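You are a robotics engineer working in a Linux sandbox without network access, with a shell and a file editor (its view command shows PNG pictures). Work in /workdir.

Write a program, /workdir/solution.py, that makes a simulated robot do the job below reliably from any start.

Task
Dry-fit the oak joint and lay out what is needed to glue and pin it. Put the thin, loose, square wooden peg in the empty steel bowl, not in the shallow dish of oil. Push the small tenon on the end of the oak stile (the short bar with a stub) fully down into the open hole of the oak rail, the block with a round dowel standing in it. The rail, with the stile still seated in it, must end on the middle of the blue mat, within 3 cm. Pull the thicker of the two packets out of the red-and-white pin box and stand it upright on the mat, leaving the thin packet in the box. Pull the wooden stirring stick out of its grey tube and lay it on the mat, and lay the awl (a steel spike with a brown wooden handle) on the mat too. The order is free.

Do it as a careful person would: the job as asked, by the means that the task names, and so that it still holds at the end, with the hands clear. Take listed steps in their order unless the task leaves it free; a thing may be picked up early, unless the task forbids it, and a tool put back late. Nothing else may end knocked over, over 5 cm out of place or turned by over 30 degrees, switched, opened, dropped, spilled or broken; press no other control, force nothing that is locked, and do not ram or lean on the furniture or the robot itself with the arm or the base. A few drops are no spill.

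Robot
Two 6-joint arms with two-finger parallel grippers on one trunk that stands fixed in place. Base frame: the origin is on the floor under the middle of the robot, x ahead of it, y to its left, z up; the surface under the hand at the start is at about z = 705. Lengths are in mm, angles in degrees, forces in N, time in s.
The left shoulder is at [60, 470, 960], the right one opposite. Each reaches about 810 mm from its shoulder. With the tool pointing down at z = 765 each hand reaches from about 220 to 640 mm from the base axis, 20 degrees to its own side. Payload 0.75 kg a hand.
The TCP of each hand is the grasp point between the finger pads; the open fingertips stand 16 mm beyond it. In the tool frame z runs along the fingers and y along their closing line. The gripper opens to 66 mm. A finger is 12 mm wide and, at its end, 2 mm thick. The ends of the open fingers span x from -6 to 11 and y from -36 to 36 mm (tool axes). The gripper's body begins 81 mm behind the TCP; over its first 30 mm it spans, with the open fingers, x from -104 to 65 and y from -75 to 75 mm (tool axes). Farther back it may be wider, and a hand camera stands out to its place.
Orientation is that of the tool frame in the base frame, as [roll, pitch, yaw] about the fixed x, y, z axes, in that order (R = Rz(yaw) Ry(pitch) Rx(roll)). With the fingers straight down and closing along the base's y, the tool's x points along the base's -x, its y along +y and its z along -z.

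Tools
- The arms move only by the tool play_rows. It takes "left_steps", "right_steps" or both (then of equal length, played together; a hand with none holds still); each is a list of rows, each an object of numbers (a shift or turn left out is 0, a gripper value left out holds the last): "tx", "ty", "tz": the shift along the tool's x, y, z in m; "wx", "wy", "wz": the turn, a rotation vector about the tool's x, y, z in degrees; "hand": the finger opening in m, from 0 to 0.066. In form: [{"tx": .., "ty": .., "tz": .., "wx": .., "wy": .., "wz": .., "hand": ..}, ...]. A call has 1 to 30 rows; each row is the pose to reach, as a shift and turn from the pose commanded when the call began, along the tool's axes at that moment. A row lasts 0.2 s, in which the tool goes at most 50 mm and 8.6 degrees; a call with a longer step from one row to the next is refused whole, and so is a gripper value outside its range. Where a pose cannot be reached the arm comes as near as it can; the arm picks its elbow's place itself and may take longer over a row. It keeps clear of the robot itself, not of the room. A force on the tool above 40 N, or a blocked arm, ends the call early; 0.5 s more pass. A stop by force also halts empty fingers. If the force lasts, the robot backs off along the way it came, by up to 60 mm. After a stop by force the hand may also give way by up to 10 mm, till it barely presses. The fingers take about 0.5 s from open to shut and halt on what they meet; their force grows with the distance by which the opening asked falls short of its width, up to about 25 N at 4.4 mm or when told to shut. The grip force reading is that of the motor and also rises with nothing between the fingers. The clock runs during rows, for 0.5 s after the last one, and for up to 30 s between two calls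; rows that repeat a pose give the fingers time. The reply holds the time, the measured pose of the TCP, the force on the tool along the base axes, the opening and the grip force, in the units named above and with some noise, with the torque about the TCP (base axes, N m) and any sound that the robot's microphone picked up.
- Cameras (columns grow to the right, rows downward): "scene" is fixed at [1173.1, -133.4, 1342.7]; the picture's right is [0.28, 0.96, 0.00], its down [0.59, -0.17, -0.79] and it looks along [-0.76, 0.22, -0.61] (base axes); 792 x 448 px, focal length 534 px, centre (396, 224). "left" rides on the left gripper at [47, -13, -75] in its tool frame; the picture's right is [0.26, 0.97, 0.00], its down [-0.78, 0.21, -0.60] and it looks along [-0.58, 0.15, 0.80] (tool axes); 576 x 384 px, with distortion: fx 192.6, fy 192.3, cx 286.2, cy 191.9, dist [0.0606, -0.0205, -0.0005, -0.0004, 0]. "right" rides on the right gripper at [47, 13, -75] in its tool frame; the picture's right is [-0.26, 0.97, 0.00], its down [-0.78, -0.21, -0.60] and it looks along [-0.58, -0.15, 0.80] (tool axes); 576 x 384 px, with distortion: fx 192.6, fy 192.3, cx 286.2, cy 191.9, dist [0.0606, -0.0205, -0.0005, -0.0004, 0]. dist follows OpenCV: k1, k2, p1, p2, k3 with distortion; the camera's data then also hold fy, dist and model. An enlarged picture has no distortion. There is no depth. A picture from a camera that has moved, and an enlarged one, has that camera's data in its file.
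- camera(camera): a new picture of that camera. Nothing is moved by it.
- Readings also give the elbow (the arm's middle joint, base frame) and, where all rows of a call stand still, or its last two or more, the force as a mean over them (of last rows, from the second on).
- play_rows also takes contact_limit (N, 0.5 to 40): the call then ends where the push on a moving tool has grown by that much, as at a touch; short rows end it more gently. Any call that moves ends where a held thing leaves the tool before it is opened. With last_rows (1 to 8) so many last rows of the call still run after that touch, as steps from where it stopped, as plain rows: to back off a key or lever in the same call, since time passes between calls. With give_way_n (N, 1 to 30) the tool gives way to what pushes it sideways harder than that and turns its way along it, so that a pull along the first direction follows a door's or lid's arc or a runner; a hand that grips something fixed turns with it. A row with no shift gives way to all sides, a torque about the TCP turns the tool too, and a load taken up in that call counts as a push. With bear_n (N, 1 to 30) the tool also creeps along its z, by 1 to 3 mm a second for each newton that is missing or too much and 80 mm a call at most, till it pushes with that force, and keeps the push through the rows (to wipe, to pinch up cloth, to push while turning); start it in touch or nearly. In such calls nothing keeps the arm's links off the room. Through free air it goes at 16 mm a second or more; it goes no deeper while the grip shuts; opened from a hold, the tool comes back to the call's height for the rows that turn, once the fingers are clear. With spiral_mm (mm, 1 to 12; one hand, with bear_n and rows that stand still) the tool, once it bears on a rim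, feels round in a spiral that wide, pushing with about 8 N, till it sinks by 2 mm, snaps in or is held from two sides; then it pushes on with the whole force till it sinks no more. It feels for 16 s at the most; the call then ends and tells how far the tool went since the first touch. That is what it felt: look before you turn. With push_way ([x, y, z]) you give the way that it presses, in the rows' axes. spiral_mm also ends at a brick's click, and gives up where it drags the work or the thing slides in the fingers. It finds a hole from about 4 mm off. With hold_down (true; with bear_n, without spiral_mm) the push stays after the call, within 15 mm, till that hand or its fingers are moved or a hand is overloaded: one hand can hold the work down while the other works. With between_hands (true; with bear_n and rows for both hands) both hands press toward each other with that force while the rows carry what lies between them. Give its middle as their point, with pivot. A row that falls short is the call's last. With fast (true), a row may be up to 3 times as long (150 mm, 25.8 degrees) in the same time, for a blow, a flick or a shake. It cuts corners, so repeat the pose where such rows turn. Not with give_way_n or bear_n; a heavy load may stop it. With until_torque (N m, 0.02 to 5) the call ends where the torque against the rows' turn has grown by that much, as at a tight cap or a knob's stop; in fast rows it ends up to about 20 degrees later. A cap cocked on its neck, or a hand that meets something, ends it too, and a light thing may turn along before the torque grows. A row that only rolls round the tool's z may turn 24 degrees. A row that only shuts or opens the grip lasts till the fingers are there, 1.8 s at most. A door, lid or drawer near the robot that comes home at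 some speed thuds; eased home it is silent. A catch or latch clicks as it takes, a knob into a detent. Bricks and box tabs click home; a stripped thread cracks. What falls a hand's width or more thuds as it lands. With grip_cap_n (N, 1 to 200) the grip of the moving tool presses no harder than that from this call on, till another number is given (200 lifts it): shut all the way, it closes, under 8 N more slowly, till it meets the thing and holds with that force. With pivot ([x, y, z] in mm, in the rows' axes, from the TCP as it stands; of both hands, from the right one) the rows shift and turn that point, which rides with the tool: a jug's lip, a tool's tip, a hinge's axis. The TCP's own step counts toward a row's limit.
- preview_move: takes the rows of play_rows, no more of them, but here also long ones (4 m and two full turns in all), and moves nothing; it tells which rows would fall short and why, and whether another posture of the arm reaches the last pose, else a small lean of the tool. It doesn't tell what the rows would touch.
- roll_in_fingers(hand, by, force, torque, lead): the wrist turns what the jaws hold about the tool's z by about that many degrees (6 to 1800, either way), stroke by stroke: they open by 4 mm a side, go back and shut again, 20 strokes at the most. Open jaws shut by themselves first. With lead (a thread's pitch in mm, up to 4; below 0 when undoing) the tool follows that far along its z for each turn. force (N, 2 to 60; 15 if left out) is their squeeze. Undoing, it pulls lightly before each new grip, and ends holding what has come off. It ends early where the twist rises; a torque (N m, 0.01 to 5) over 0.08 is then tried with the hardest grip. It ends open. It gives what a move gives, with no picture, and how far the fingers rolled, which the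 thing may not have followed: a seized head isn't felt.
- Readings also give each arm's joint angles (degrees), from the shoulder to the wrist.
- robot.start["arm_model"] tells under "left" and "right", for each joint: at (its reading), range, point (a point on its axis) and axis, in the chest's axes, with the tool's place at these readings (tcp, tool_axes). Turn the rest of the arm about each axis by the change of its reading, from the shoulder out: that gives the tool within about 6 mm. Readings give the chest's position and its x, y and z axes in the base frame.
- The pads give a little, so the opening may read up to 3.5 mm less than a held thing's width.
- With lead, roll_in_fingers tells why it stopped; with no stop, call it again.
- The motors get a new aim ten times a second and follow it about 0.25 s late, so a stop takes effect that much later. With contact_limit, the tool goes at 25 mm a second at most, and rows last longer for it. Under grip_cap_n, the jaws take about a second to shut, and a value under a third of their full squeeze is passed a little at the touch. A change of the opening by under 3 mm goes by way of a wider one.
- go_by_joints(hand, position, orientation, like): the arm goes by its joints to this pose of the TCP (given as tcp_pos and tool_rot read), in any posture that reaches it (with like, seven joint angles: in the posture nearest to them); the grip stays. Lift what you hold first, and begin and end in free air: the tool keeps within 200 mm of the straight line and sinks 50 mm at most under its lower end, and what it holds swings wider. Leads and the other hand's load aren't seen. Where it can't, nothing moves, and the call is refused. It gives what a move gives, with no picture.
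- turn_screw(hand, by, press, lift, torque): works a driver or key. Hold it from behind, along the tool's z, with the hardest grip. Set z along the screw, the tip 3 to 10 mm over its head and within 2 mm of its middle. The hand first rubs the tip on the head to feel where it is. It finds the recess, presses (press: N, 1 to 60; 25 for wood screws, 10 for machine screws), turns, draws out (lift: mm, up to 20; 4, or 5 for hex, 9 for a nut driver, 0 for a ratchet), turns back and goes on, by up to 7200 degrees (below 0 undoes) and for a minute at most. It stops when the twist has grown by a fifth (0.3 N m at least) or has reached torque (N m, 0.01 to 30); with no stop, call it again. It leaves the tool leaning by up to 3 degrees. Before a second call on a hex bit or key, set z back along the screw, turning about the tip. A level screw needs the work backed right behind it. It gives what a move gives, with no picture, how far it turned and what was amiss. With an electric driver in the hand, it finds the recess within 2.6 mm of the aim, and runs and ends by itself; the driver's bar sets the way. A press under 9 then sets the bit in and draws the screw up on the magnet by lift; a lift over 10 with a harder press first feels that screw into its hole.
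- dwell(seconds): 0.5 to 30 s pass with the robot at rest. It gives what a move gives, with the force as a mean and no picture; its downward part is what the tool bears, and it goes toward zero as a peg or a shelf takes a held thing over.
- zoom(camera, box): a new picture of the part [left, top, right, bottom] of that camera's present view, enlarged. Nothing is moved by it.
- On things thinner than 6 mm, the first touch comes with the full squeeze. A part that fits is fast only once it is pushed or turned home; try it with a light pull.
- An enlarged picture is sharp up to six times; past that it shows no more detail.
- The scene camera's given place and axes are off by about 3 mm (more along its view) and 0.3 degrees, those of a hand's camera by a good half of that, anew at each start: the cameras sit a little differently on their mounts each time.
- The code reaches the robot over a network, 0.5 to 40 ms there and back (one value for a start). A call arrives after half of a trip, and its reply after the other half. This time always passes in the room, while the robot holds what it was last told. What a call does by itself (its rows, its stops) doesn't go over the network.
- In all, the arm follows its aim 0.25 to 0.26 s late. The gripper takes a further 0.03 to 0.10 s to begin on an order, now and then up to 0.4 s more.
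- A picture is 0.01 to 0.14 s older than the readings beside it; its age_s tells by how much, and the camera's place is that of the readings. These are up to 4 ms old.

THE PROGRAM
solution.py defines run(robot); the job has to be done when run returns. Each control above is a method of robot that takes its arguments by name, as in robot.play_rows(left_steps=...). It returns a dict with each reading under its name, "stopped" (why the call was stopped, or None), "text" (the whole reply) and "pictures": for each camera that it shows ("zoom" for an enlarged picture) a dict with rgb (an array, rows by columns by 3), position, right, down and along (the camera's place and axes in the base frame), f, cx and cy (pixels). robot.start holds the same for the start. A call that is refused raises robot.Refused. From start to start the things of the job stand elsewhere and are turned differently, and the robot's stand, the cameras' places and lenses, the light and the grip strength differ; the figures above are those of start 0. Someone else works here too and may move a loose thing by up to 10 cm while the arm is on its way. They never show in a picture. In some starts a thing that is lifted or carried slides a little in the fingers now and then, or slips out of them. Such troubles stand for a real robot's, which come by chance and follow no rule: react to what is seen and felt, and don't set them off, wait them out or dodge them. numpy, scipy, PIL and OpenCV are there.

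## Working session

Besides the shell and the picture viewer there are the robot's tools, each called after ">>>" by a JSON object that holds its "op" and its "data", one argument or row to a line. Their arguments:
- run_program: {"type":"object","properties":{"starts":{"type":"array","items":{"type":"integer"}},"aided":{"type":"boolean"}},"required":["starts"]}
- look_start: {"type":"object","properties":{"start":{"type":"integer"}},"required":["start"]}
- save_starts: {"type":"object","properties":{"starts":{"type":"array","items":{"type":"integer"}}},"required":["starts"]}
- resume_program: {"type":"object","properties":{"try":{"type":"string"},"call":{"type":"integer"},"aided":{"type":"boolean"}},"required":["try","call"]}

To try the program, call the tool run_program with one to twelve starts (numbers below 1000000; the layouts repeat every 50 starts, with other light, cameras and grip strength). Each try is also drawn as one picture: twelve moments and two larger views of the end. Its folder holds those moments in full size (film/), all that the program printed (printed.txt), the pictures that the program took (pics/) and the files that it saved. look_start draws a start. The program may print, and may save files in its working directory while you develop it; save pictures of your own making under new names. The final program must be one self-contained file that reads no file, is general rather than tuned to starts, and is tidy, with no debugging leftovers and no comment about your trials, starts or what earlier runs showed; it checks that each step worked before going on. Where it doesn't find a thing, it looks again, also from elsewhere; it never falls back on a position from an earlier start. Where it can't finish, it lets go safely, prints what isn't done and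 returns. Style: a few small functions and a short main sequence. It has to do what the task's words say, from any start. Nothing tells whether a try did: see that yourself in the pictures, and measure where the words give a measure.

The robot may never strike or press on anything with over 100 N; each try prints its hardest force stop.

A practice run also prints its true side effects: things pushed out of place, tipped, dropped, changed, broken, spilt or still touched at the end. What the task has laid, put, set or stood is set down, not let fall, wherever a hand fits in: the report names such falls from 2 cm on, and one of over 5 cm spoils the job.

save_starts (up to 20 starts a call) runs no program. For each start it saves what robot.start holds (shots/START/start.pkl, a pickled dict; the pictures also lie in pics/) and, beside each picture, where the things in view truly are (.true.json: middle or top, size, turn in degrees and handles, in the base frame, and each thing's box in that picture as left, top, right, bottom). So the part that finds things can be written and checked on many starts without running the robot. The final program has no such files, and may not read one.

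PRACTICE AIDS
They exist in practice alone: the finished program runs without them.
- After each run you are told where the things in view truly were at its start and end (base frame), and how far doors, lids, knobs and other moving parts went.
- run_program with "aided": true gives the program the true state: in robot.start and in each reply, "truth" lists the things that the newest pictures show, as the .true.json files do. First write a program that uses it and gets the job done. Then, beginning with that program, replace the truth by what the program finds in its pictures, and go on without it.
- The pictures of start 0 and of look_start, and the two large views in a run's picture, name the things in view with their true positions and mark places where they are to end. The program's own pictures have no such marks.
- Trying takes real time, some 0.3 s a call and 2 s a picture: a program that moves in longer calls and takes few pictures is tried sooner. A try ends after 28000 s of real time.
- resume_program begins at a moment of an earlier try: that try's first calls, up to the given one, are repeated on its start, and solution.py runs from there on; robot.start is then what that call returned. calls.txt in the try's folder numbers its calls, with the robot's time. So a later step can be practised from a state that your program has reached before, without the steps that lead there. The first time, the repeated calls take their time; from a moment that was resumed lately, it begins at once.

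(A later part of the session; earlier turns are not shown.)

View /workdir/pics/z.png

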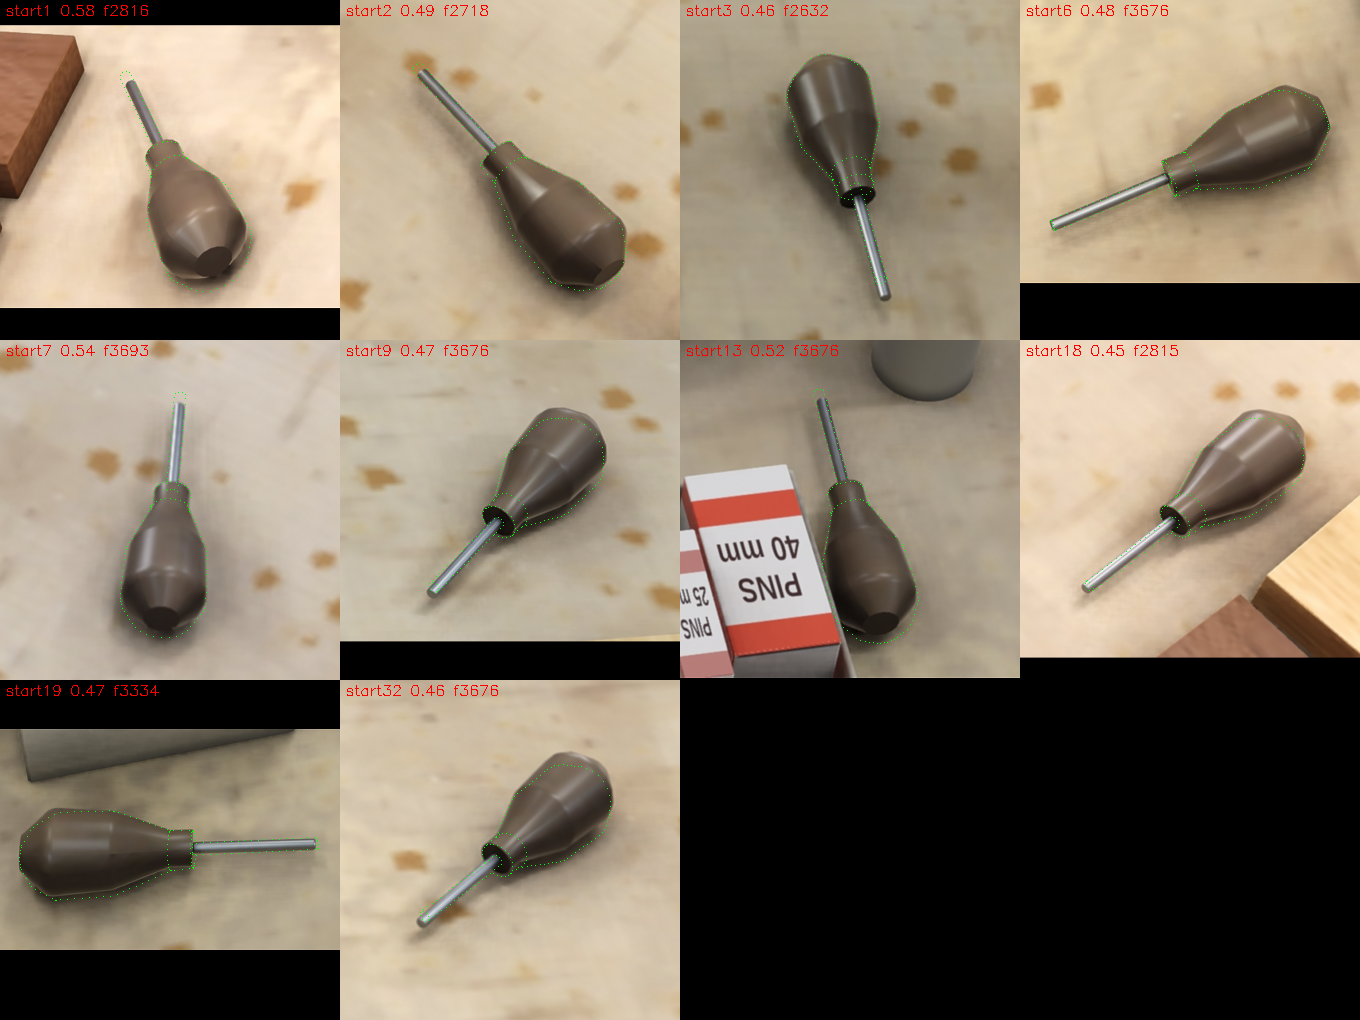

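```bash
cd /workdir; wc -l src/*.py dev/*.py; cat src/s1_geometry.py src/s2_vision.py
```

```text
   241 src/s1_geometry.py
   208 src/s2_vision.py
   267 src/s3_world.py
   149 src/s4_motion.py
   181 src/s5_plan.py
   175 src/s6_task.py
  1221 dev/S.py
    20 dev/a1.py
    28 dev/a2.py
    30 dev/a3.py
    39 dev/a4.py
    21 dev/a5.py
    30 dev/a6.py
    26 dev/a7.py
    19 dev/b1.py
    12 dev/c1.py
    65 dev/c2.py
    54 dev/c3.py
    12 dev/c4.py
    17 dev/c5.py
    20 dev/common.py
    32 dev/fr.py
    14 dev/g1.py
    54 dev/hooks.py
     7 dev/mk.py
    17 dev/p1.py
    29 dev/p2.py
    65 dev/plib.py
    25 dev/t_plan.py
    51 dev/tools.py
   154 dev/vis0.py
  3283 total
"""Dry-fit the oak joint and lay out the pin packet, the stirring stick and the awl.

The things are found by matching their shapes to the camera pictures. One Kalman filter
holds their poses together with the errors of the arms and cameras, so that every look
also calibrates the robot. Grips, set-down places and paths are chosen by reach and
clearance. Lengths are in mm, angles in degrees, poses are 4 x 4 matrices in the base frame.
"""
from functools import lru_cache
from itertools import product

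import cv2
import numpy as np
from numpy.linalg import inv, norm
from scipy.spatial import ConvexHull, cKDTree
from scipy.spatial.transform import Rotation

TABLE = 705.0
SIDES = ("left", "right")


class Setback(Exception):
    """A step did not work out; the thing has to be looked for and tried again."""


# ---------------------------------------------------------------- poses

def shift(x=0.0, y=0.0, z=0.0):
    offset = np.stack(np.broadcast_arrays(x, y, z), -1)
    pose = np.tile(np.eye(4), offset.shape[:-1] + (1, 1))
    pose[..., :3, 3] = offset
    return pose


def turn(axis, angle):
    i, j = {"x": (1, 2), "y": (2, 0), "z": (0, 1)}[axis]
    angle = np.radians(angle)
    pose = np.tile(np.eye(4), np.shape(angle) + (1, 1))
    pose[..., i, i] = pose[..., j, j] = np.cos(angle)
    pose[..., j, i], pose[..., i, j] = np.sin(angle), -np.sin(angle)
    return pose


def twist(six):
    """The pose given by a shift and a rotation vector."""
    six = np.asarray(six, float)
    pose = shift(*np.moveaxis(six[..., :3], -1, 0))
    pose[..., :3, :3] = Rotation.from_rotvec(six[..., 3:], degrees=True).as_matrix()
    return pose


def between(a, b):
    """The shift and rotation vector, in the axes of pose a, that lead to pose b."""
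    step = inv(a) @ b
    spin = Rotation.from_matrix(step[..., :3, :3]).as_rotvec(degrees=True)
    return np.concatenate([step[..., :3, 3], spin], -1)


def apply(pose, points):
    return points @ np.swapaxes(pose[..., :3, :3], -1, -2) + pose[..., None, :3, 3]


def chain(*groups):
    """All products of one pose out of each group."""
    poses = np.eye(4)[None]
    for group in groups:
        poses = (poses[:, None] @ np.reshape(group, (1, -1, 4, 4))).reshape(-1, 4, 4)
    return poses


def span(low, high, step):
    return np.arange(low, high + step / 2, step)


def grid(xs, ys, zs=0.0):
    return shift(*np.meshgrid(xs, ys, zs)).reshape(-1, 4, 4)


def heading(pose):
    return np.degrees(np.arctan2(pose[..., 1, 0], pose[..., 0, 0]))


# ---------------------------------------------------------------- shapes

def block(length, width, height, at=(0, 0, 0)):
    signs = np.array([[x, y, z] for x in (-1, 1) for y in (-1, 1) for z in (-1, 1)])
    return signs * [length, width, height] / 2 + at


def lathe(profile, axis="z", at=(0, 0, 0), sides=24):
    """The corners of a round body; the profile lists (place on the axis, radius)."""
    angles = np.arange(sides) * 2 * np.pi / sides
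    points = np.array([[r * np.cos(a), r * np.sin(a), h] for h, r in profile for a in angles])
    return (points if axis == "z" else points[:, [2, 0, 1]]) + at


class Shape:
    """A union of convex parts, with points along its edges and on its skin."""

    def __init__(self, *parts, spacing=4.0, open_top=False):
        self.open_top, self.corners, self.planes = open_top, np.vstack(parts), []
        self.centre = (self.corners.min(0) + self.corners.max(0)) / 2
        self.radius = norm(self.corners - self.centre, axis=1).max()
        edges, skin, rng = [], [], np.random.default_rng(0)
        for points in parts:
            hull = ConvexHull(points)
            self.planes.append(np.unique(hull.equations.round(4), axis=0))
            for i, (face, normal) in enumerate(zip(points[hull.simplices], hull.equations[:, :3])):
                area = norm(np.cross(face[1] - face[0], face[2] - face[0])) / 2
                if not (open_top and abs(normal[2]) > 0.99 and face[0, 2] > 0):
                    skin.append(rng.dirichlet([1, 1, 1], int(area / spacing ** 2 + rng.random())) @ face)
                for k, j in enumerate(hull.neighbors[i]):
                    (a, b), other = np.delete(face, k, 0), hull.equations[j, :3]
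                    count = round(norm(b - a) / spacing)
                    if j > i and normal @ other < 0.9999:
                        edges += [np.r_[a + (b - a) * (n + 0.5) / count, (b - a) / norm(b - a), normal, other]
                                  for n in range(count)]
        self.edge, self.along, *self.normals = np.split(np.array(edges), 4, axis=1)
        self.skin = rng.permutation(np.vstack(skin))
        self.points = np.vstack([self.corners, self.edge, self.skin])

    def outline(self, eyes):
        """For each eye (in the shape's axes), which edge points lie on a contour or a sharp edge."""
        one, two = (eyes @ n.T > (self.edge * n).sum(1) for n in self.normals)
        return (one != two) | (one & ((self.normals[0] * self.normals[1]).sum(1) < 0.5))

    def hit(self, eye, rays):
        """How many ray lengths from the eye each ray meets the shape, or infinity."""
        found = np.full(len(rays), np.inf)
        aside = norm(np.cross(self.centre - eye, rays), axis=1) / norm(rays, axis=1)
        near = np.flatnonzero(aside < self.radius)
        for planes in self.planes:
            rate = rays[near] @ planes[:, :3].T
            reach = -(planes[:, :3] @ eye + planes[:, 3] + 0.2) / np.where(rate == 0, 1e-9, rate)
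            entries = np.where(rate < 0, reach, -np.inf)
            first, last = entries.max(1), np.where(rate < 0, np.inf, reach).min(1)
            meets = (first > 0) & (first < last)
            if self.open_top:
                first = np.where(planes[entries.argmax(1), 2] > 0.99, last, first)
            found[near] = np.minimum(found[near], np.where(meets, first, np.inf))
        return found

    def distance(self, points):
        """The least distance of the points from the shape, negative inside, at most 30."""
        box = (points > self.corners.min(0) - 30) & (points < self.corners.max(0) + 30)
        points = points[box.all(1)]
        return min((points @ p[:, :3].T + p[:, 3]).max(1).min(initial=30) for p in self.planes)


SHAPES = {
    "mat": Shape(block(320, 200, 4), spacing=10),
    "rail": Shape(block(150, 60, 40), block(12, 12, 0.02, (-40, 0, 20)),
                  lathe([(20, 5), (66, 5)], at=(40, 0, 0), sides=10), spacing=3),
    "stile": Shape(block(90, 40, 30, (-12.5, 0, 0)), block(25, 10, 10, (45, 0, 0)), spacing=3),
    "bowl": Shape(lathe([(-23, 25), (-13, 43), (0, 52.5), (23, 60)], sides=36), spacing=5, open_top=True),
    "box": Shape(block(130, 85, 75), block(124, 79, 0.02, (0, 0, 37.5)), open_top=True),
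    "packet": Shape(block(90, 44, 86)),
    "thin packet": Shape(block(70, 20, 108)),
    "tube": Shape(lathe([(-55, 24), (55, 24)]), lathe([(54.98, 21), (55, 21)]), open_top=True),
    "stick": Shape(block(200, 16, 6)),
    "awl": Shape(lathe([(-65, 6), (-60, 13), (-50, 18.5), (-25, 18), (0, 8.5)], "x"),
                 lathe([(0, 8.5), (10, 8)], "x"), lathe([(10, 2.5), (65, 2.5)], "x", sides=8), spacing=3),
    "peg": Shape(block(60, 10, 10), spacing=2),
}
BEAM, BEAM_POSE = Shape(block(120, 1200, 40), spacing=12), shift(110, 0, 813)
LINK = Shape(block(340, 70, 70, (150, 0, 0)), spacing=50)
FINGER_EDGE = np.array([[14.1, 51.1, -15], [9.1, 32.8, 15.8], [-0.9, 32.6, 15.8], [-11.6, 35.4, -15]])
MORTISE = shift(-40, 0, 20)
TENON_LENGTH, TENON_TIP = 25.0, 57.5
SEATS = chain(MORTISE, turn("z", span(0, 270, 90)), shift(z=TENON_TIP - TENON_LENGTH), turn("y", 90))


@lru_cache(maxsize=None)
def hand_shape(gap):
    """The gripper in the tool's axes, with the fingers that far apart."""
    sections = [(16, -2, 9, 2), (-45, -26, 28, 28), (-68, -24, 24, 28)]
    fingers = [np.array([[x, side * (gap / 2 + y), z] for z, left, right, thick in sections
                         for x in (left, right) for y in (0, thick)]) for side in (-1, 1)]
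    return Shape(*fingers, block(66, 150, 36, (0, 0, -84)), block(44, 44, 26, (50, 0, -77)),
                 block(76, 46, 50, (-68, 0, -104)), block(70, 70, 130, (0, 0, -165)), spacing=50)


def resting(name):
    """The ways in which a thing can lie, as poses over the point of the surface beneath it."""
    rolls = {"peg": span(0, 270, 90), "stile": span(0, 270, 90), "stick": span(0, 180, 180),
             "awl": np.array([0, -15, 15, -30, 30, -45, 45])}.get(name, np.zeros(1))
    poses = turn("y", -1.5 if name == "awl" else 0) @ turn("x", rolls)
    return shift(z=-apply(poses, SHAPES[name].corners)[..., 2].min(1)) @ poses


# ---------------------------------------------------------------- arm kinematics

UPPER_ARM, FOREARM, HAND_LENGTH, ELBOW_OFFSET = 305.9, 300.0, 199.7, 11.31
JOINT_LOW = np.array([-170, -95, 24, -168, 10, -168])
JOINT_HIGH = np.array([170, 68.5, 170, 168, 120, 168])


def shoulder(side):
    return np.array([60, 470 if side == "left" else -470, 960])


def links(side, joints):
    """The poses of the upper arm, the forearm and the tool."""
    q, sign = np.moveaxis(joints, -1, 0), -1 if side == "left" else 1
    upper = shift(*shoulder(side)) @ turn("z", sign * q[0]) @ turn("y", q[1] + ELBOW_OFFSET - 90)
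    fore = upper @ shift(UPPER_ARM) @ turn("y", q[2] - ELBOW_OFFSET)
    wrist = fore @ shift(FOREARM) @ turn("x", sign * q[3]) @ turn("y", q[4]) @ turn("x", sign * q[5])
    return upper, fore, wrist @ shift(HAND_LENGTH) @ turn("y", 90)


def forward(side, joints):
    return links(side, joints)[2]


def backward(side, poses):
    """The joint angles, elbow up and wrist bent forward, that give the tool poses."""
    sign = -1 if side == "left" else 1
    x, y, z = np.moveaxis(poses[..., :3, 3] - HAND_LENGTH * poses[..., :3, 2] - shoulder(side), -1, 0)
    far, swing = np.sqrt(x * x + y * y + z * z), np.degrees(np.arctan2(y, x))

    def corner(a, b, opposite):
        return np.degrees(np.arccos(np.clip((a * a + b * b - opposite ** 2) / (2 * a * b), -1, 1)))

    bend = 180 - corner(UPPER_ARM, FOREARM, far)
    dip = np.degrees(np.arctan2(-z, np.hypot(x, y))) - corner(UPPER_ARM, far, FOREARM)
    m = turn("y", -dip - bend) @ turn("z", -swing) @ poses @ turn("y", -90)
    wrist = np.degrees([np.arctan2(m[..., 1, 0], -m[..., 2, 0]), np.arccos(np.clip(m[..., 0, 0], -1, 1)),
                        np.arctan2(m[..., 0, 1], m[..., 0, 2])])
    return np.stack([sign * swing, dip + 90 - ELBOW_OFFSET, bend + ELBOW_OFFSET,
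                     sign * wrist[0], wrist[1], sign * wrist[2]], -1)


def leeway(joints):
    """The degrees left to the nearest joint limit, negative beyond it."""
    return np.minimum(joints - JOINT_LOW, JOINT_HIGH - joints).min(-1)


def tool_pose(point, yaw=0.0, lean=0.0):
    """Fingers down, their tips swung out by lean toward the direction yaw."""
    return shift(*point) @ turn("z", yaw) @ turn("y", 180 - lean)


# ---------------------------------------------------------------- pictures

# Colours as ranges of (lightness, red against blue, magenta against green), in logarithms
# and relative to the bench top, which takes out the light and the camera's colour cast.
BENCH = [(-0.35, -0.07, -0.04), (0.25, 0.09, 0.04)]
BLUE = [(-1.2, -0.85, -0.05), (-0.1, -0.35, 0.15)]
OAK = [(-1.3, 0.2, -0.17), (0.2, 0.65, -0.02)]
PALE = [(-0.7, 0.03, -0.16), (0.4, 0.3, -0.045)]
STEEL = [(-1.2, -0.42, 0.01), (0.6, -0.15, 0.13)]
GREY = [(-1.2, -0.26, -0.03), (-0.22, 0.03, 0.07)]
BROWN = [(-1.5, -0.08, 0.0), (-0.3, 0.28, 0.11)]
WHITE = [(-0.5, -0.35, 0.01), (0.6, -0.1, 0.13)]
RED = [(-1.4, -0.1, 0.14), (0.3, 1.6, 1.3)]
COLOURS = {"mat": [BLUE], "rail": [OAK], "stile": [OAK], "bowl": [STEEL, GREY], "box": [GREY, WHITE, RED],
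           "packet": [GREY, WHITE, RED], "thin packet": [GREY, WHITE, RED], "tube": [GREY],
           "stick": [PALE], "awl": [BROWN], "peg": [PALE], "bench": [BENCH]}


class View:
    """One picture without distortion, and the pose of its camera."""

    def __init__(self, camera, picture, benches):
        self.camera, self.masks, rgb = camera, {}, picture["rgb"]
        self.focal = np.array([picture["f"], picture.get("fy", picture["f"])])
        self.middle = np.array([picture["cx"], picture["cy"]]) - 0.5
        self.size = np.array(rgb.shape[1::-1])
        self.valid = np.ones(rgb.shape[:2], np.uint8)
        if "dist" in picture:
            lens = np.vstack([np.c_[np.diag(self.focal), self.middle], [0, 0, 1]]), np.array(picture["dist"], float)
            rgb, self.valid = cv2.undistort(rgb, *lens), cv2.undistort(self.valid, *lens)
        self.valid = cv2.erode(self.valid, np.ones((9, 9)), borderValue=0) > 0
        self.given = shift(*picture["position"])
        axes = np.c_[picture["right"], picture["down"], picture["along"]]
        self.given[:3, :3] = Rotation.from_matrix(axes).as_matrix()
        self.pose, self.bodies = self.given, []
        smooth = cv2.GaussianBlur(rgb.astype(np.float32), (0, 0), 0.8)
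        self.lab = cv2.cvtColor(smooth / 255, cv2.COLOR_RGB2Lab) * np.float32([1, 1.5, 1.5])
        self.tone = np.log(smooth + 8) @ np.float32([[1 / 3, 1, 1], [1 / 3, 0, -2], [1 / 3, -1, 1]])
        if camera not in benches:
            benches[camera] = self.bench_tone()
        self.tone -= benches[camera]

    def bench_tone(self):
        pixels, inside = self.pixels(grid(span(280, 720, 12), span(-400, 450, 12), TABLE)[:, :3, 3])
        tones = self.tone[pixels][inside]
        return np.median(tones[tones[:, 0] > np.percentile(tones[:, 0], 50)], axis=0)

    def project(self, points):
        """The picture coordinates and the depth of points of the room."""
        local = (points - self.pose[:3, 3]) @ self.pose[:3, :3]
        depth = np.maximum(local[..., 2], 1)
        return local[..., :2] / depth[..., None] * self.focal + self.middle, depth

    def index(self, spots):
        spots = np.clip(spots + 0.5, 0, self.size - 1).astype(int)
        return spots[..., 1], spots[..., 0]

    def sample(self, spots):
        return cv2.remap(self.lab, np.float32(spots), None, cv2.INTER_LINEAR, borderMode=cv2.BORDER_REPLICATE)

    def pixels(self, points, cover=None):
        """Where the points fall, and whether they are in the picture and not behind the cover."""
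        spots, depth = self.project(points)
        rows, columns = self.index(spots)
        seen = self.valid[rows, columns]
        if cover is not None:
            seen &= depth < cover[rows // 3, columns // 3] + 3
        return (rows, columns), seen

    def first_hit(self, bodies, rays):
        """How far along the rays from the camera the first of the (shape, pose) bodies lies."""
        return np.min([shape.hit(apply(inv(pose), self.pose[None, :3, 3])[0], rays @ pose[:3, :3])
                       for shape, pose in bodies], axis=0)

    def cover(self, bodies):
        """A coarse depth picture of the bodies and the robot."""
        spots = np.stack(np.meshgrid(*(np.arange(1, n + 2, 3) for n in self.size)), -1)
        rays = np.c_[(spots.reshape(-1, 2) - self.middle) / self.focal, np.ones(spots[..., 0].size)]
        return self.first_hit(bodies + self.bodies, rays @ self.pose[:3, :3].T).reshape(spots.shape[:2])

    def colour(self, name):
        """For each pixel, how well it suits the thing's colours, from 0 to 1."""
        if name not in self.masks:
            off = [(np.maximum(low - self.tone, self.tone - high) / [0.15, 0.05, 0.025]).max(-1)
                   for low, high in np.float32(COLOURS[name])]
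            self.masks[name] = np.clip(1 - np.min(off, axis=0), 0, 1)
        return self.masks[name]

    def across(self, points, along):
        """The picture coordinates of edge points, the unit vectors across the edge, and the depth."""
        spots, depth = self.project(points)
        tangent = self.project(points + along)[0] - spots
        return spots, tangent[:, ::-1] * [1, -1] / (norm(tangent, axis=1, keepdims=True) + 1e-9), depth

    def colour_evidence(self, name, poses, cover, count=40):
        """Per pose: the share of the skin that shows the right colour, and the share in sight."""
        pixels, seen = self.pixels(apply(poses, SHAPES[name].skin[:count]), cover)
        return np.array([(self.colour(name)[pixels] * seen).mean(1), seen.mean(1)])

    def edge_evidence(self, name, poses, cover, slack):
        """Per pose: the share of the outline with an edge within slack, and the share in sight."""
        shape, eyes = SHAPES[name], apply(inv(poses), self.pose[None, :3, 3])[:, 0]
        every = 1 if slack < 3 else 3
        which, point = np.nonzero(shape.outline(eyes)[:, ::every])
        point, axes = point * every, poses[which, :3, :3]
        points = np.einsum("nij,nj->ni", axes, shape.edge[point]) + poses[which, :3, 3]
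        spots, across, depth = self.across(points, np.einsum("nij,nj->ni", axes, shape.along[point]))
        reach = across * np.maximum(slack * self.focal[0] / depth, 1.3)[:, None]
        step_across, step_along = (norm(self.lab[self.index(spots + r)] - self.lab[self.index(spots - r)], axis=1)
                                   for r in (reach, reach[:, ::-1] * [1, -1]))
        seen = self.pixels(points, cover)[1]
        strength = np.tanh(np.maximum(step_across - step_along, 0) / 8) * seen
        sums = [np.bincount(which, w, len(poses)) for w in (strength, seen, None)]
        return np.array(sums[:2]) / np.maximum(sums[2], 1)

    def edge_offsets(self, name, pose, bodies, reach):
        """For the visible outline: pixels to the nearest edge, their slope by the pose, and a weight."""
        shape, eye = SHAPES[name], self.pose[:3, 3]
        keep = shape.outline(apply(inv(pose), eye[None]))[0]
        points, along = apply(pose, shape.edge[keep]), shape.along[keep] @ pose[:3, :3].T
        keep = self.pixels(points)[1] & (self.first_hit(bodies + self.bodies, points - eye) > 0.995)
        if keep.sum() < 5:
            return np.zeros(0), np.zeros((0, 6)), np.zeros(0)
        points = points[keep]
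        spots, across, depth = self.across(points, along[keep])
        steps = span(-reach - 1.5, reach + 1.5, 0.5)
        lines = spots[:, None] + across[:, None] * steps[:, None]
        colours = sum(self.sample(lines + k * across[:, None, ::-1] * [1, -1]) for k in (-1.5, 0, 1.5)) / 3
        change = norm(colours[:, 4:] - colours[:, :-4], axis=2)
        before, here, after, steps = change[:, :-2], change[:, 1:-1], change[:, 2:], steps[3:-3]
        merit = (here >= after) * (here > before) * np.tanh(here / 12) * np.exp(-(steps / reach) ** 2)
        best = np.arange(len(points)), merit.argmax(1)
        offsets = steps[best[1]] + (before - after)[best] / np.minimum(before + after - 2 * here, -1e-6)[best] / 4
        slope = np.stack([((self.project(points + 0.01 * axis)[0] - spots) * across).sum(1) * 100
                          for axis in pose[:3, :3].T], 1)
        slope = np.c_[slope, np.radians(np.cross(apply(inv(pose), points), slope))]
        return offsets, slope, np.tanh(here[best] / 8) ** 2 * (merit[best] > 0)


def support(name, poses, views, covers, slack):
    """How well the views bear out each pose of a thing, from 0 to 1, and how much they show."""
    colour = sum(v.colour_evidence(name, poses, c) for v, c in zip(views, covers))
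    edges = sum(v.edge_evidence(name, poses, c, slack) for v, c in zip(views, covers))
    return np.sqrt(colour[0] / (colour[1] + 0.03)) * edges[0] / (edges[1] + 0.1), edges[1]


def climb(merit, start, spread, rounds=((1, 4), (0.6, 2.5), (0.3, 1.5), (0.12, 1)), count=150, freedoms=6):
    """Random search round a pose, ever closer, for the best merit(poses, slack)."""
    rng = np.random.default_rng(0)
    for scale, slack in rounds:
        poses = np.concatenate([start[None], spread(start, rng.normal(size=(count, freedoms)) * scale)])
        merits = merit(poses, slack)
        start = poses[merits.argmax()]
    return merits.max(), start


def mount_error(view, mount):
    """How far a hand camera sits from its given place, told by the outline of the open fingers."""
    corners = apply(inv(mount), np.vstack([FINGER_EDGE, FINGER_EDGE * [1, -1, 1]])).reshape(2, -1, 3)
    sides = np.diff(corners, axis=1)
    points = (corners[:, :-1] + np.linspace(0.15, 0.85, 10)[:, None, None, None] * sides).reshape(-1, 3)
    view.pose = np.eye(4)
    across = view.across(points, np.tile(sides.reshape(-1, 3), (10, 1)) / 20)[1]

    def merit(offsets, slack):
        spots = view.project(points - offsets[:, None])[0]
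        one, two = (view.sample(spots + side * slack * across)[..., 0] for side in (-1, 1))
        return np.tanh(abs(one - two) / 30).mean(1)

    return climb(merit, np.zeros(3), lambda offset, noise: offset + 2 * noise, count=500, freedoms=3)[1]


def level_spread(size):
    """Scatter poses over the surface that they rest on."""
    def spread(pose, noise):
        centre = shift(*pose[:3, 3])
        return centre @ twist(noise * [size, size, 0, 0, 0, size]) @ inv(centre) @ pose
    return spread


def free_spread(size):
    return lambda pose, noise: pose @ twist(noise * size)


def grip_spread(hand):
    """Scatter the poses of a held thing between the pads."""
    return lambda pose, noise: hand @ twist(noise * [3, 0.2, 3, 0.3, 4, 0.3]) @ inv(hand) @ pose


def upright_spread(pose, noise):
    """Scatter the poses of the stick, keeping the height of its top."""
    return pose @ twist(noise * [0.3, 2, 2, 8, 2, 2])


def best_pose(name, poses, views, covers, spread):
    """The pose near one of the given ones that the views support best, with its support."""
    def merit(candidates, slack):
        return support(name, candidates, views, covers, slack)[0]

    colour = sum(v.colour_evidence(name, poses, c, 16) for v, c in zip(views, covers))
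    poses = poses[np.argsort(-colour[0] / (colour[1] + 0.1))[:2500]]
    poses, results = poses[np.argsort(-merit(poses, 4))], []
    while len(poses) and len(results) < 5:
        results.append(climb(merit, poses[0], spread))
        poses = poses[(norm(poses[:, :3, 3] - poses[0, :3, 3], axis=1) > 12) | (poses[:, :3, 0] @ poses[0, :3, 0] < 0.9)]
    return max(results, key=lambda result: result[0])
```

```bash
cd /workdir; cat src/s3_world.py src/s4_motion.py
```

```text
# ---------------------------------------------------------------- what is known

# Standard deviations of the errors that the filter estimates.
SCENE_ERROR = [2.5, 2.5, 4, 0.25, 0.25, 0.25]
JOINT_ERROR = [0.9, 0.8, 1.2, 2.5, 2.0, 2.8]
SAG_ERROR = [0.4, 0.4, 0.4]
MOUNT_ERROR = [0.2, 0.2, 0.5, 0.12, 0.12, 0.12]
PLAY_ERROR = np.array([0.9, 0.9, 0.9, 0.25, 0.25, 0.25])
ON_SURFACE = [3, 3, 0.3, 0.2, 0.2, 3]
LEANING = [3, 3, 1.5, 3, 3, 5]
IN_FINGERS = [3, 0.5, 3, 1, 4, 1]
FOUND, STILL_THERE, WELL_SHOWN = 0.5, 0.36, 0.3
BENCH_POINTS = grid(span(200, 700, 8), span(-420, 300, 8), TABLE)[:, :3, 3]
MOST_ZOOM = {"scene": 6, "left": 2, "right": 2}


class World:
    """The poses of the things and the errors of the arms and cameras, with their covariance."""

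    def __init__(self, robot):
        self.robot, self.benches, self.things, self.mounts = robot, {}, {}, {}
        arm = np.r_[JOINT_ERROR, SAG_ERROR, MOUNT_ERROR, PLAY_ERROR]
        errors = {"scene": SCENE_ERROR, "left": arm, "right": arm, **dict.fromkeys(SHAPES, ON_SURFACE)}
        ends = np.cumsum([len(e) for e in errors.values()])
        self.slots = {name: np.arange(end - len(e), end) for (name, e), end in zip(errors.items(), ends)}
        self.state, self.covariance = np.zeros(ends[-1]), np.diag(np.concatenate(list(errors.values())) ** 2)
        self.bare = np.zeros(len(BENCH_POINTS), bool)
        self.read(robot.start)
        self.first = {camera: View(camera, picture, self.benches) for camera, picture in robot.start["pictures"].items()}
        for side in SIDES:
            self.mounts[side] = inv(self.tool[side]) @ self.first[side].given
            self.state[self.slots[side][9:12]] = mount_error(self.first[side], self.mounts[side])

    def read(self, reply):
        """Take over the arms' readings from a reply."""
        self.gap = {side: reply[side + "_finger_gap"] for side in SIDES}
        self.tool = {side: shift(*reply[side + "_tcp_pos"]) for side in SIDES}
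        for side in SIDES:
            self.tool[side][:3, :3] = Rotation.from_euler("xyz", reply[side + "_tool_rot"], degrees=True).as_matrix()
        self.joints = {side: backward(side, self.tool[side]) for side in SIDES}

    def joint_error(self, side, joints, state):
        """By how much the joints stand beyond their readings: an offset each, and the sag."""
        error = state[..., self.slots[side]]
        dips = np.radians(np.cumsum(joints[..., [1, 2, 4]], -1) - [80, 90, 90])
        return error[..., :6] + (error[..., 6:9] * np.cos(dips)) @ np.eye(6)[[1, 2, 4]]

    def hand_at(self, side, joints, state=None):
        """The true pose of a hand whose joints read so."""
        state = self.state if state is None else state
        return forward(side, joints + self.joint_error(side, joints, state)) @ twist(state[..., self.slots[side][15:]])

    def readings_for(self, side, poses):
        """What the joints have to read for the hand to be truly at the poses."""
        joints = backward(side, poses @ inv(twist(self.state[self.slots[side][15:]])))
        return joints - self.joint_error(side, joints, self.state)

    def pose(self, name, state=None):
        """The pose of a hand or a thing, for one state of the filter or many."""
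        state = self.state if state is None else state
        if name in SIDES:
            return self.hand_at(name, self.joints[name], state)
        holder, pose = self.things[name]
        centre = shift(*pose[:3, 3])
        pose = centre @ twist(state[..., self.slots[name]]) @ inv(centre) @ pose
        return pose if holder is None else self.pose(holder, state) @ pose

    def camera_pose(self, view, state):
        error = state[..., self.slots[view.camera]]
        if view.camera == "scene":
            return view.given @ twist(error)
        return self.pose(view.camera, state) @ self.mounts[view.camera] @ twist(error[..., 9:15])

    def holder(self, name):
        return self.things[name][0]

    def held(self, side):
        return next((name for name in self.things if self.holder(name) == side), None)

    def put(self, name, pose, error=ON_SURFACE, holder=None):
        """Believe a thing to be at the pose, riding in a hand if one is given."""
        slot = self.slots[name]
        self.things[name] = holder, pose if holder is None else inv(self.pose(holder)) @ pose
        self.state[slot] = self.covariance[slot] = self.covariance[:, slot] = 0
        self.covariance[slot, slot] = np.square(error)

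    def loosen(self, side, keep):
        """Let what is known of a hand's play fade, as it does when the arm moves."""
        slot = self.slots[side][15:]
        self.state[slot] *= keep
        self.covariance[slot] *= keep
        self.covariance[:, slot] *= keep
        self.covariance[slot, slot] += PLAY_ERROR ** 2 * (1 - keep ** 2)

    def bodies(self, *without):
        return [(SHAPES[name], self.pose(name)) for name in self.things if name not in without]

    def arm_bodies(self, side):
        upper, fore, _ = links(side, self.joints[side])
        return [(LINK, upper), (LINK, fore), (hand_shape(round(self.gap[side])), self.pose(side))]

    def surroundings(self, *names):
        """The corners of a box round the things, with some room to spare."""
        points = np.vstack([apply(self.pose(name), SHAPES[name].corners) for name in names])
        return block(*np.ptp(points, axis=0) + 30, (points.min(0) + points.max(0)) / 2)

    def height(self, points):
        """The height of the bench or the mat under the points."""
        if "mat" not in self.things:
            return np.full(points.shape[:-1], TABLE)
        return TABLE + 4.0 * (abs(apply(inv(self.pose("mat")), points)[..., :2]) < [160, 100]).all(-1)

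    # -------- learning from pictures

    def look(self, camera, points=None):
        """Take a picture, enlarged round the points if given, and learn from it."""
        box = None if points is None else self.zoom_box(camera, points)
        reply = self.robot.camera(camera=camera) if box is None else self.robot.zoom(camera=camera, box=box)
        view = View(camera, next(iter(reply["pictures"].values())), self.benches)
        self.learn(view)
        return view

    def zoom_box(self, camera, points):
        """The part of a camera's view round the points; None if they aren't in it."""
        view = self.first[camera]
        view.pose = self.camera_pose(view, self.state)
        spots = view.project(points)[0]
        low, high = np.clip(spots.min(0), 0, view.size), np.clip(spots.max(0), 0, view.size)
        half = view.size / 2 * np.clip(((high - low) / view.size).max(), 1 / MOST_ZOOM[camera], 1)
        middle = np.clip((low + high) / 2, half, view.size - half)
        return [int(v) for v in np.r_[middle - half, middle + half]] if (high > low).all() else None

    def aim(self, view):
        view.pose = self.camera_pose(view, self.state)
        view.bodies = self.arm_bodies("left") + self.arm_bodies("right") + [(BEAM, BEAM_POSE)]

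    def learn(self, view):
        """Correct the filter by the things that a new picture shows in their places."""
        prior = self.state.copy()
        self.aim(view)
        self.align(view)
        view.support = {name: self.check(name, [view]) for name in self.things}
        self.refine([view], [name for name in self.things if view.support[name][0] > STILL_THERE], prior)
        pixels, seen = view.pixels(BENCH_POINTS, view.cover(self.bodies()))
        self.bare |= seen & (view.colour("bench")[pixels] > 0.7)

    def check(self, name, views, slack=2.5):
        """How well the views bear out a thing's pose, and how much of it they show."""
        covers = [view.cover(self.bodies(name)) for view in views]
        score, shown = support(name, self.pose(name)[None], views, covers, slack)
        return score[0] * (shown[0] + 0.1) / max(shown[0], 0.1), shown[0]

    def align(self, view):
        """Bring a hand camera's pose near enough for the outlines to be fitted."""
        slot, names = self.slots[view.camera], [name for name in self.things if self.holder(name) is None]
        root = np.linalg.cholesky(self.covariance[np.ix_(slot, slot)])

        def spread(state, noise):
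            states = np.tile(state, (len(noise), 1))
            states[:, slot] += noise @ root.T
            return states

        def merit(states, slack):
            moves = view.pose @ inv(self.camera_pose(view, states))
            total = np.zeros(len(states))
            for name in names:
                score, shown = support(name, moves @ self.pose(name), [view], [cover], slack)
                total += score * shown * SHAPES[name].radius
            return total

        scatter = spread(self.state, np.random.default_rng(0).normal(size=(50, len(slot))))
        doubt = norm(between(view.pose, self.camera_pose(view, scatter))[:, 3:], axis=1).mean()
        if names and view.camera in SIDES and doubt > 0.7:
            cover, rounds = view.cover([]), ((1.2, 12), (0.6, 7), (0.35, 4), (0.2, 3), (0.1, 2))
            self.state = climb(merit, self.state, spread, rounds, 400, len(slot))[1]
            self.aim(view)

    def refine(self, views, names, prior):
        """Fit the outlines of the things to the views: an iterated, outlier-proof filter step."""
        if not names or not views:
            self.state = prior
            return
        unit = np.eye(len(self.state))
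        for name in names:
            self.covariance[self.slots[name], self.slots[name]] += np.square([0.2, 0.2, 0.05, 0.03, 0.03, 0.15])
        for reach in (9, 6, 4, 3, 2, 2):
            parts, probes = [], self.state + np.vstack([0 * self.state, 0.01 * unit])
            for view in views:
                self.aim(view)
                camera, bodies = inv(self.camera_pose(view, probes)), self.bodies()
                for name in names:
                    offsets, slope, weight = view.edge_offsets(name, self.pose(name), bodies, reach)
                    seen = camera @ self.pose(name, probes)
                    parts.append((offsets, slope @ between(seen[0], seen[1:]).T * 100, weight))
            offsets, slope, weight = (np.concatenate(p) for p in zip(*parts))
            step = 0 * self.state
            for scale in reach / np.arange(1, 5):
                weighted = slope.T * weight / (1 + ((offsets - slope @ step) / scale) ** 2) / 5
                system = unit + self.covariance @ weighted @ slope
                step = np.linalg.solve(system, self.covariance @ weighted @ offsets + prior - self.state)
            self.state = self.state + step
        covariance = np.linalg.solve(system, self.covariance)
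        self.covariance = (covariance + covariance.T) / 2
        for view in views:
            self.aim(view)

    # -------- finding things

    def lying(self, name, views):
        """The poses in which a thing may lie anywhere on the bench, where its colour shows."""
        rest = resting(name)[:2 if name == "stile" else 1]
        spots = grid(span(190, 820, 6), span(-450, 480, 6), TABLE)
        spots[:, 2, 3] = self.height(spots[:, :3, 3])
        fits = sum(view.colour_evidence(name, spots @ shift(z=rest[0, 2, 3]) @ np.diag([0, 0, 0, 1]), None, 1)
                   for view in views)
        spots = spots[np.argsort(-fits[0] / (fits[1] + 0.3))[:3000]]
        full_turn = {"bowl": 0, "tube": 0, "rail": 350, "stile": 350, "awl": 350}.get(name, 175)
        return chain(spots, turn("z", span(0, full_turn, 5 if name in ("mat", "stick") else 10)), rest)

    def places(self, name, views):
        """Where to search for a thing, the likeliest first: (poses, how they may vary, error)."""
        def within(holder, length, width, height, yaws):
            spots = grid(span(-length, length, 3), span(-width, width, 3), height)
            return chain(self.pose(holder), spots, turn("z", yaws)), level_spread(3), ON_SURFACE

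        if name == "peg" and "rail" in self.things:
            yield within("rail", 72, 27, 25, span(0, 170, 10))
        if name == "peg" and "bowl" in self.things:
            yield within("bowl", 21, 21, -13, span(0, 170, 10))[0], free_spread(3), LEANING
        if name in ("packet", "thin packet") and "box" in self.things:
            yield within("box", 30, 30, SHAPES[name].corners[:, 2].max() - 33.5, span(-10, 10, 5))
        if name == "stile" and "rail" in self.things:
            yield self.pose("rail") @ SEATS, free_spread(1), LEANING
        if name == "stick" and "tube" in self.things:
            leans = chain(turn("z", span(0, 350, 10)), turn("y", span(0, 12, 3)), turn("z", span(0, 165, 15)))
            yield chain(self.pose("tube") @ shift(z=-20), grid(span(-6, 6, 6), span(-6, 6, 6)), leans,
                        shift(z=68) @ turn("y", 90)), upright_spread, LEANING
        yield self.lying(name, views), level_spread(3), ON_SURFACE

    def find(self, name, views):
        """Search the views for a thing that isn't known; tell whether it is known now."""
        covers = [view.cover(self.bodies()) for view in views]
        for poses, spread, error in self.places(name, views):
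            score, pose = best_pose(name, poses, views, covers, spread)
            if score > FOUND:
                self.put(name, pose, error)
                self.refine([view for view in views if view.camera == "scene" or view is views[-1]], [name], self.state)
                return True
        return False

    def track(self, name, views):
        """Follow a thing that has slid a little, on its surface or in the fingers; tell whether it shows."""
        covers = [view.cover(self.bodies(name)) for view in views]
        pose, holder = self.pose(name), self.holder(name)

        def merit(poses, slack):
            return support(name, poses, views, covers, slack)[0]

        spread = level_spread(5) if holder is None else grip_spread(self.pose(holder))
        score, moved = climb(merit, pose, spread, ((2, 5), (1, 4), (0.5, 2.5), (0.25, 1.5), (0.1, 1)), 300)
        if score > max(merit(pose[None], 1)[0] + 0.08, STILL_THERE):
            self.put(name, moved, LEANING if holder is None else IN_FINGERS, holder)
            self.refine(views, [name], self.state)
        score, shown = self.check(name, views)
        return score > STILL_THERE or shown < WELL_SHOWN


# ---------------------------------------------------------------- moving an arm

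ROW_KEYS = ("tx", "ty", "tz", "wx", "wy", "wz")
WIDE_OPEN = 66
CRUISING_HEIGHT = TABLE + 150


def leads(joints):
    """The joints stick, the more the farther the arm reaches: by how much an aim has to lead each, down and up."""
    upper, fore, hand = np.sin(np.radians(np.cumsum(joints[[1, 2, 4]]) + [ELBOW_OFFSET, 0, 0]))
    lift = -0.55 - 1.55 * upper - 1.05 * fore - 0.25 * hand
    return np.array([[-0.15, lift, -0.1 - 0.7 * fore - 0.25 * hand, -0.2, -0.3, -0.2], [0.15, -0.15, 0.15, 0.2, 0.1, 0.2]])


class Arm:
    """Moves one arm along joint paths, making up for the friction in its joints."""

    def __init__(self, world, side):
        self.world, self.side, self.aim = world, side, None
        self.home = tool_pose((300, 470 if side == "left" else -470, 1040))

    @property
    def joints(self):
        return self.world.joints[self.side]

    @property
    def pose(self):
        return self.world.pose(self.side)

    def take_reply(self, reply):
        before = self.world.tool[self.side]
        self.world.read(reply)
        self.world.loosen(self.side, np.exp(-norm(between(before, self.world.tool[self.side]) * [1, 1, 1, 4, 4, 4]) / 150))

    def reset_aim(self):
        """Command the present pose outright, so that the next rows start from a known aim."""
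        tool = self.world.tool[self.side]
        angles = Rotation.from_matrix(tool[:3, :3]).as_euler("xyz", degrees=True)
        self.aim = self.joints
        self.take_reply(self.world.robot.go_by_joints(
            hand=self.side, position=tool[:3, 3].tolist(), orientation=angles.tolist()))

    def play(self, aims, gap=None, **options):
        """Command the joint angles, a row for each."""
        for first in range(0, len(aims), 20):
            batch = np.array(aims[first:first + 20])
            steps = between(forward(self.side, self.aim), forward(self.side, batch)) / [1000, 1000, 1000, 1, 1, 1]
            rows = [dict(zip(ROW_KEYS, step), **({} if gap is None else {"hand": gap / 1000})) for step in steps.tolist()]
            reply = self.world.robot.play_rows(**{self.side + "_steps": rows}, **options)
            self.take_reply(reply)
            self.aim = batch[-1]
            if reply["stopped"]:
                self.aim = self.joints
                raise Setback(f"the {self.side} arm was stopped: {reply['stopped']}")

    def subdivide(self, path, pace):
        """Fill in a joint path, so that the tool goes at most pace mm and 6 degrees in a step."""
        dense = []
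        for a, b in zip(path, path[1:]):
            poses = forward(self.side, np.linspace(a, b, 9))
            steps = between(poses[:-1], poses[1:]) * 8
            count = max(norm(steps[:, :3], axis=1).max() / pace, norm(steps[:, 3:], axis=1).max() / 6, abs(b - a).max() / 8)
            dense += list(np.linspace(a, b, int(count) + 2)[1:])
        return dense

    def follow(self, path, pace, gap=None):
        """Move the joints through the path, with each aim leading its joint by the friction."""
        here, lead, aims = self.joints, self.aim - self.joints, [self.aim]
        for joints in self.subdivide([here, *path], pace):
            (low, high), fading = leads(joints), np.exp(-abs(joints - here) / 10)
            low, high = low + np.minimum(lead - low, 0) * fading, high + np.maximum(lead - high, 0) * fading
            here, lead = joints, np.clip(lead + 8 * (joints - here), low, high)
            aims.append(joints + lead)
        self.play(self.subdivide(aims, 45), gap)

    def slide(self, pose, pace=10, gap=None):
        """Move the hand in a straight line."""
        step = between(self.pose, pose)
        shares = np.linspace(0, 1, int(norm(step) / pace) + 2)[1:, None]
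        self.follow(self.world.readings_for(self.side, self.pose @ twist(shares * step)), 2 * pace, gap)

    def settle(self, pose, tolerance=0.8):
        """Correct the aim until the readings put the hand at the pose; give the distance left."""
        for _ in range(7):
            miss = norm(between(self.pose, pose) * [1, 1, 1, 1.2, 1.2, 1.2])
            if miss < tolerance:
                break
            self.follow([self.world.readings_for(self.side, pose)], 10)
        return norm(between(self.pose, pose)[:3])

    def fingers(self, gap):
        self.play([self.aim] * 3, gap)
        return self.world.gap[self.side]

    def travel(self, pose, gap=None):
        """Take the hand to the pose, over the top of what stands on the bench."""
        goal, room = self.world.readings_for(self.side, pose), Room(self.world, self.side)
        if leeway(goal) < -1:
            raise Setback(f"the {self.side} arm doesn't reach its goal")
        best = max(self.routes(goal, room), key=lambda route: room.along(self.subdivide(route, 25)))
        if room.along(self.subdivide(best, 25)) < -3:
            raise Setback(f"the {self.side} arm has no free way")
        self.follow(best[1:], 30, gap)

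    def routes(self, goal, room):
        """Joint paths from here to the goal, the more direct ones first."""
        start, end = forward(self.side, self.joints), forward(self.side, goal)
        if norm(between(start, end) * [1, 1, 1, 2, 2, 2]) < 100:
            yield [self.joints, goal]
        for height, inward in product(CRUISING_HEIGHT + span(0, 140, 70), (0, 0.5, -0.5)):
            tops = []
            for pose in (start, end):
                rise, toward = max(height - room.lowest(pose), 0), (shoulder(self.side) - pose[:3, 3])[:2]
                tops.append(backward(self.side, shift(*toward / norm(toward) * inward * rise, rise) @ pose))
            if leeway(np.array(tops)).min() > min(0, leeway(self.joints), leeway(goal)) - 1:
                yield [self.joints, *tops, goal]
        yield [self.joints, goal]

    def park(self):
        if norm(between(self.pose, self.home)) > 60:
            self.travel(self.home)


class Room:
    """What one hand, and the thing in it, has to keep clear of."""

    def __init__(self, world, side):
        self.world, self.side, self.held = world, side, world.held(side)
        self.load = [(hand_shape(round(world.gap[side])), np.eye(4))]
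        if self.held:
            self.load.append((SHAPES[self.held], inv(world.pose(side)) @ world.pose(self.held)))
        others = world.bodies("mat", self.held) + world.arm_bodies(SIDES[side == "left"]) + [(BEAM, BEAM_POSE)]
        self.points = np.vstack([apply(pose, shape.points[::2]) for shape, pose in others])

    def lowest(self, hand):
        return min(apply(hand @ pose, shape.corners)[:, 2].min() for shape, pose in self.load)

    def clearance(self, joints):
        hand = self.world.hand_at(self.side, joints)
        bodies = [(shape, hand @ pose) for shape, pose in self.load] + [(LINK, links(self.side, joints)[1])]
        return min(self.lowest(hand) - TABLE, *(shape.distance(apply(inv(pose), self.points)) for shape, pose in bodies))

    def along(self, path):
        """The least clearance on a path, up to an ample 25 mm; less is needed near its ends."""
        ends = np.minimum(np.arange(len(path)) + 1, np.arange(len(path))[::-1])
        rooms = np.array([self.clearance(joints) for joints in path])
        return np.minimum(rooms + np.maximum(20 - 5 * ends, 0) * (rooms > 0), 25).min()
```

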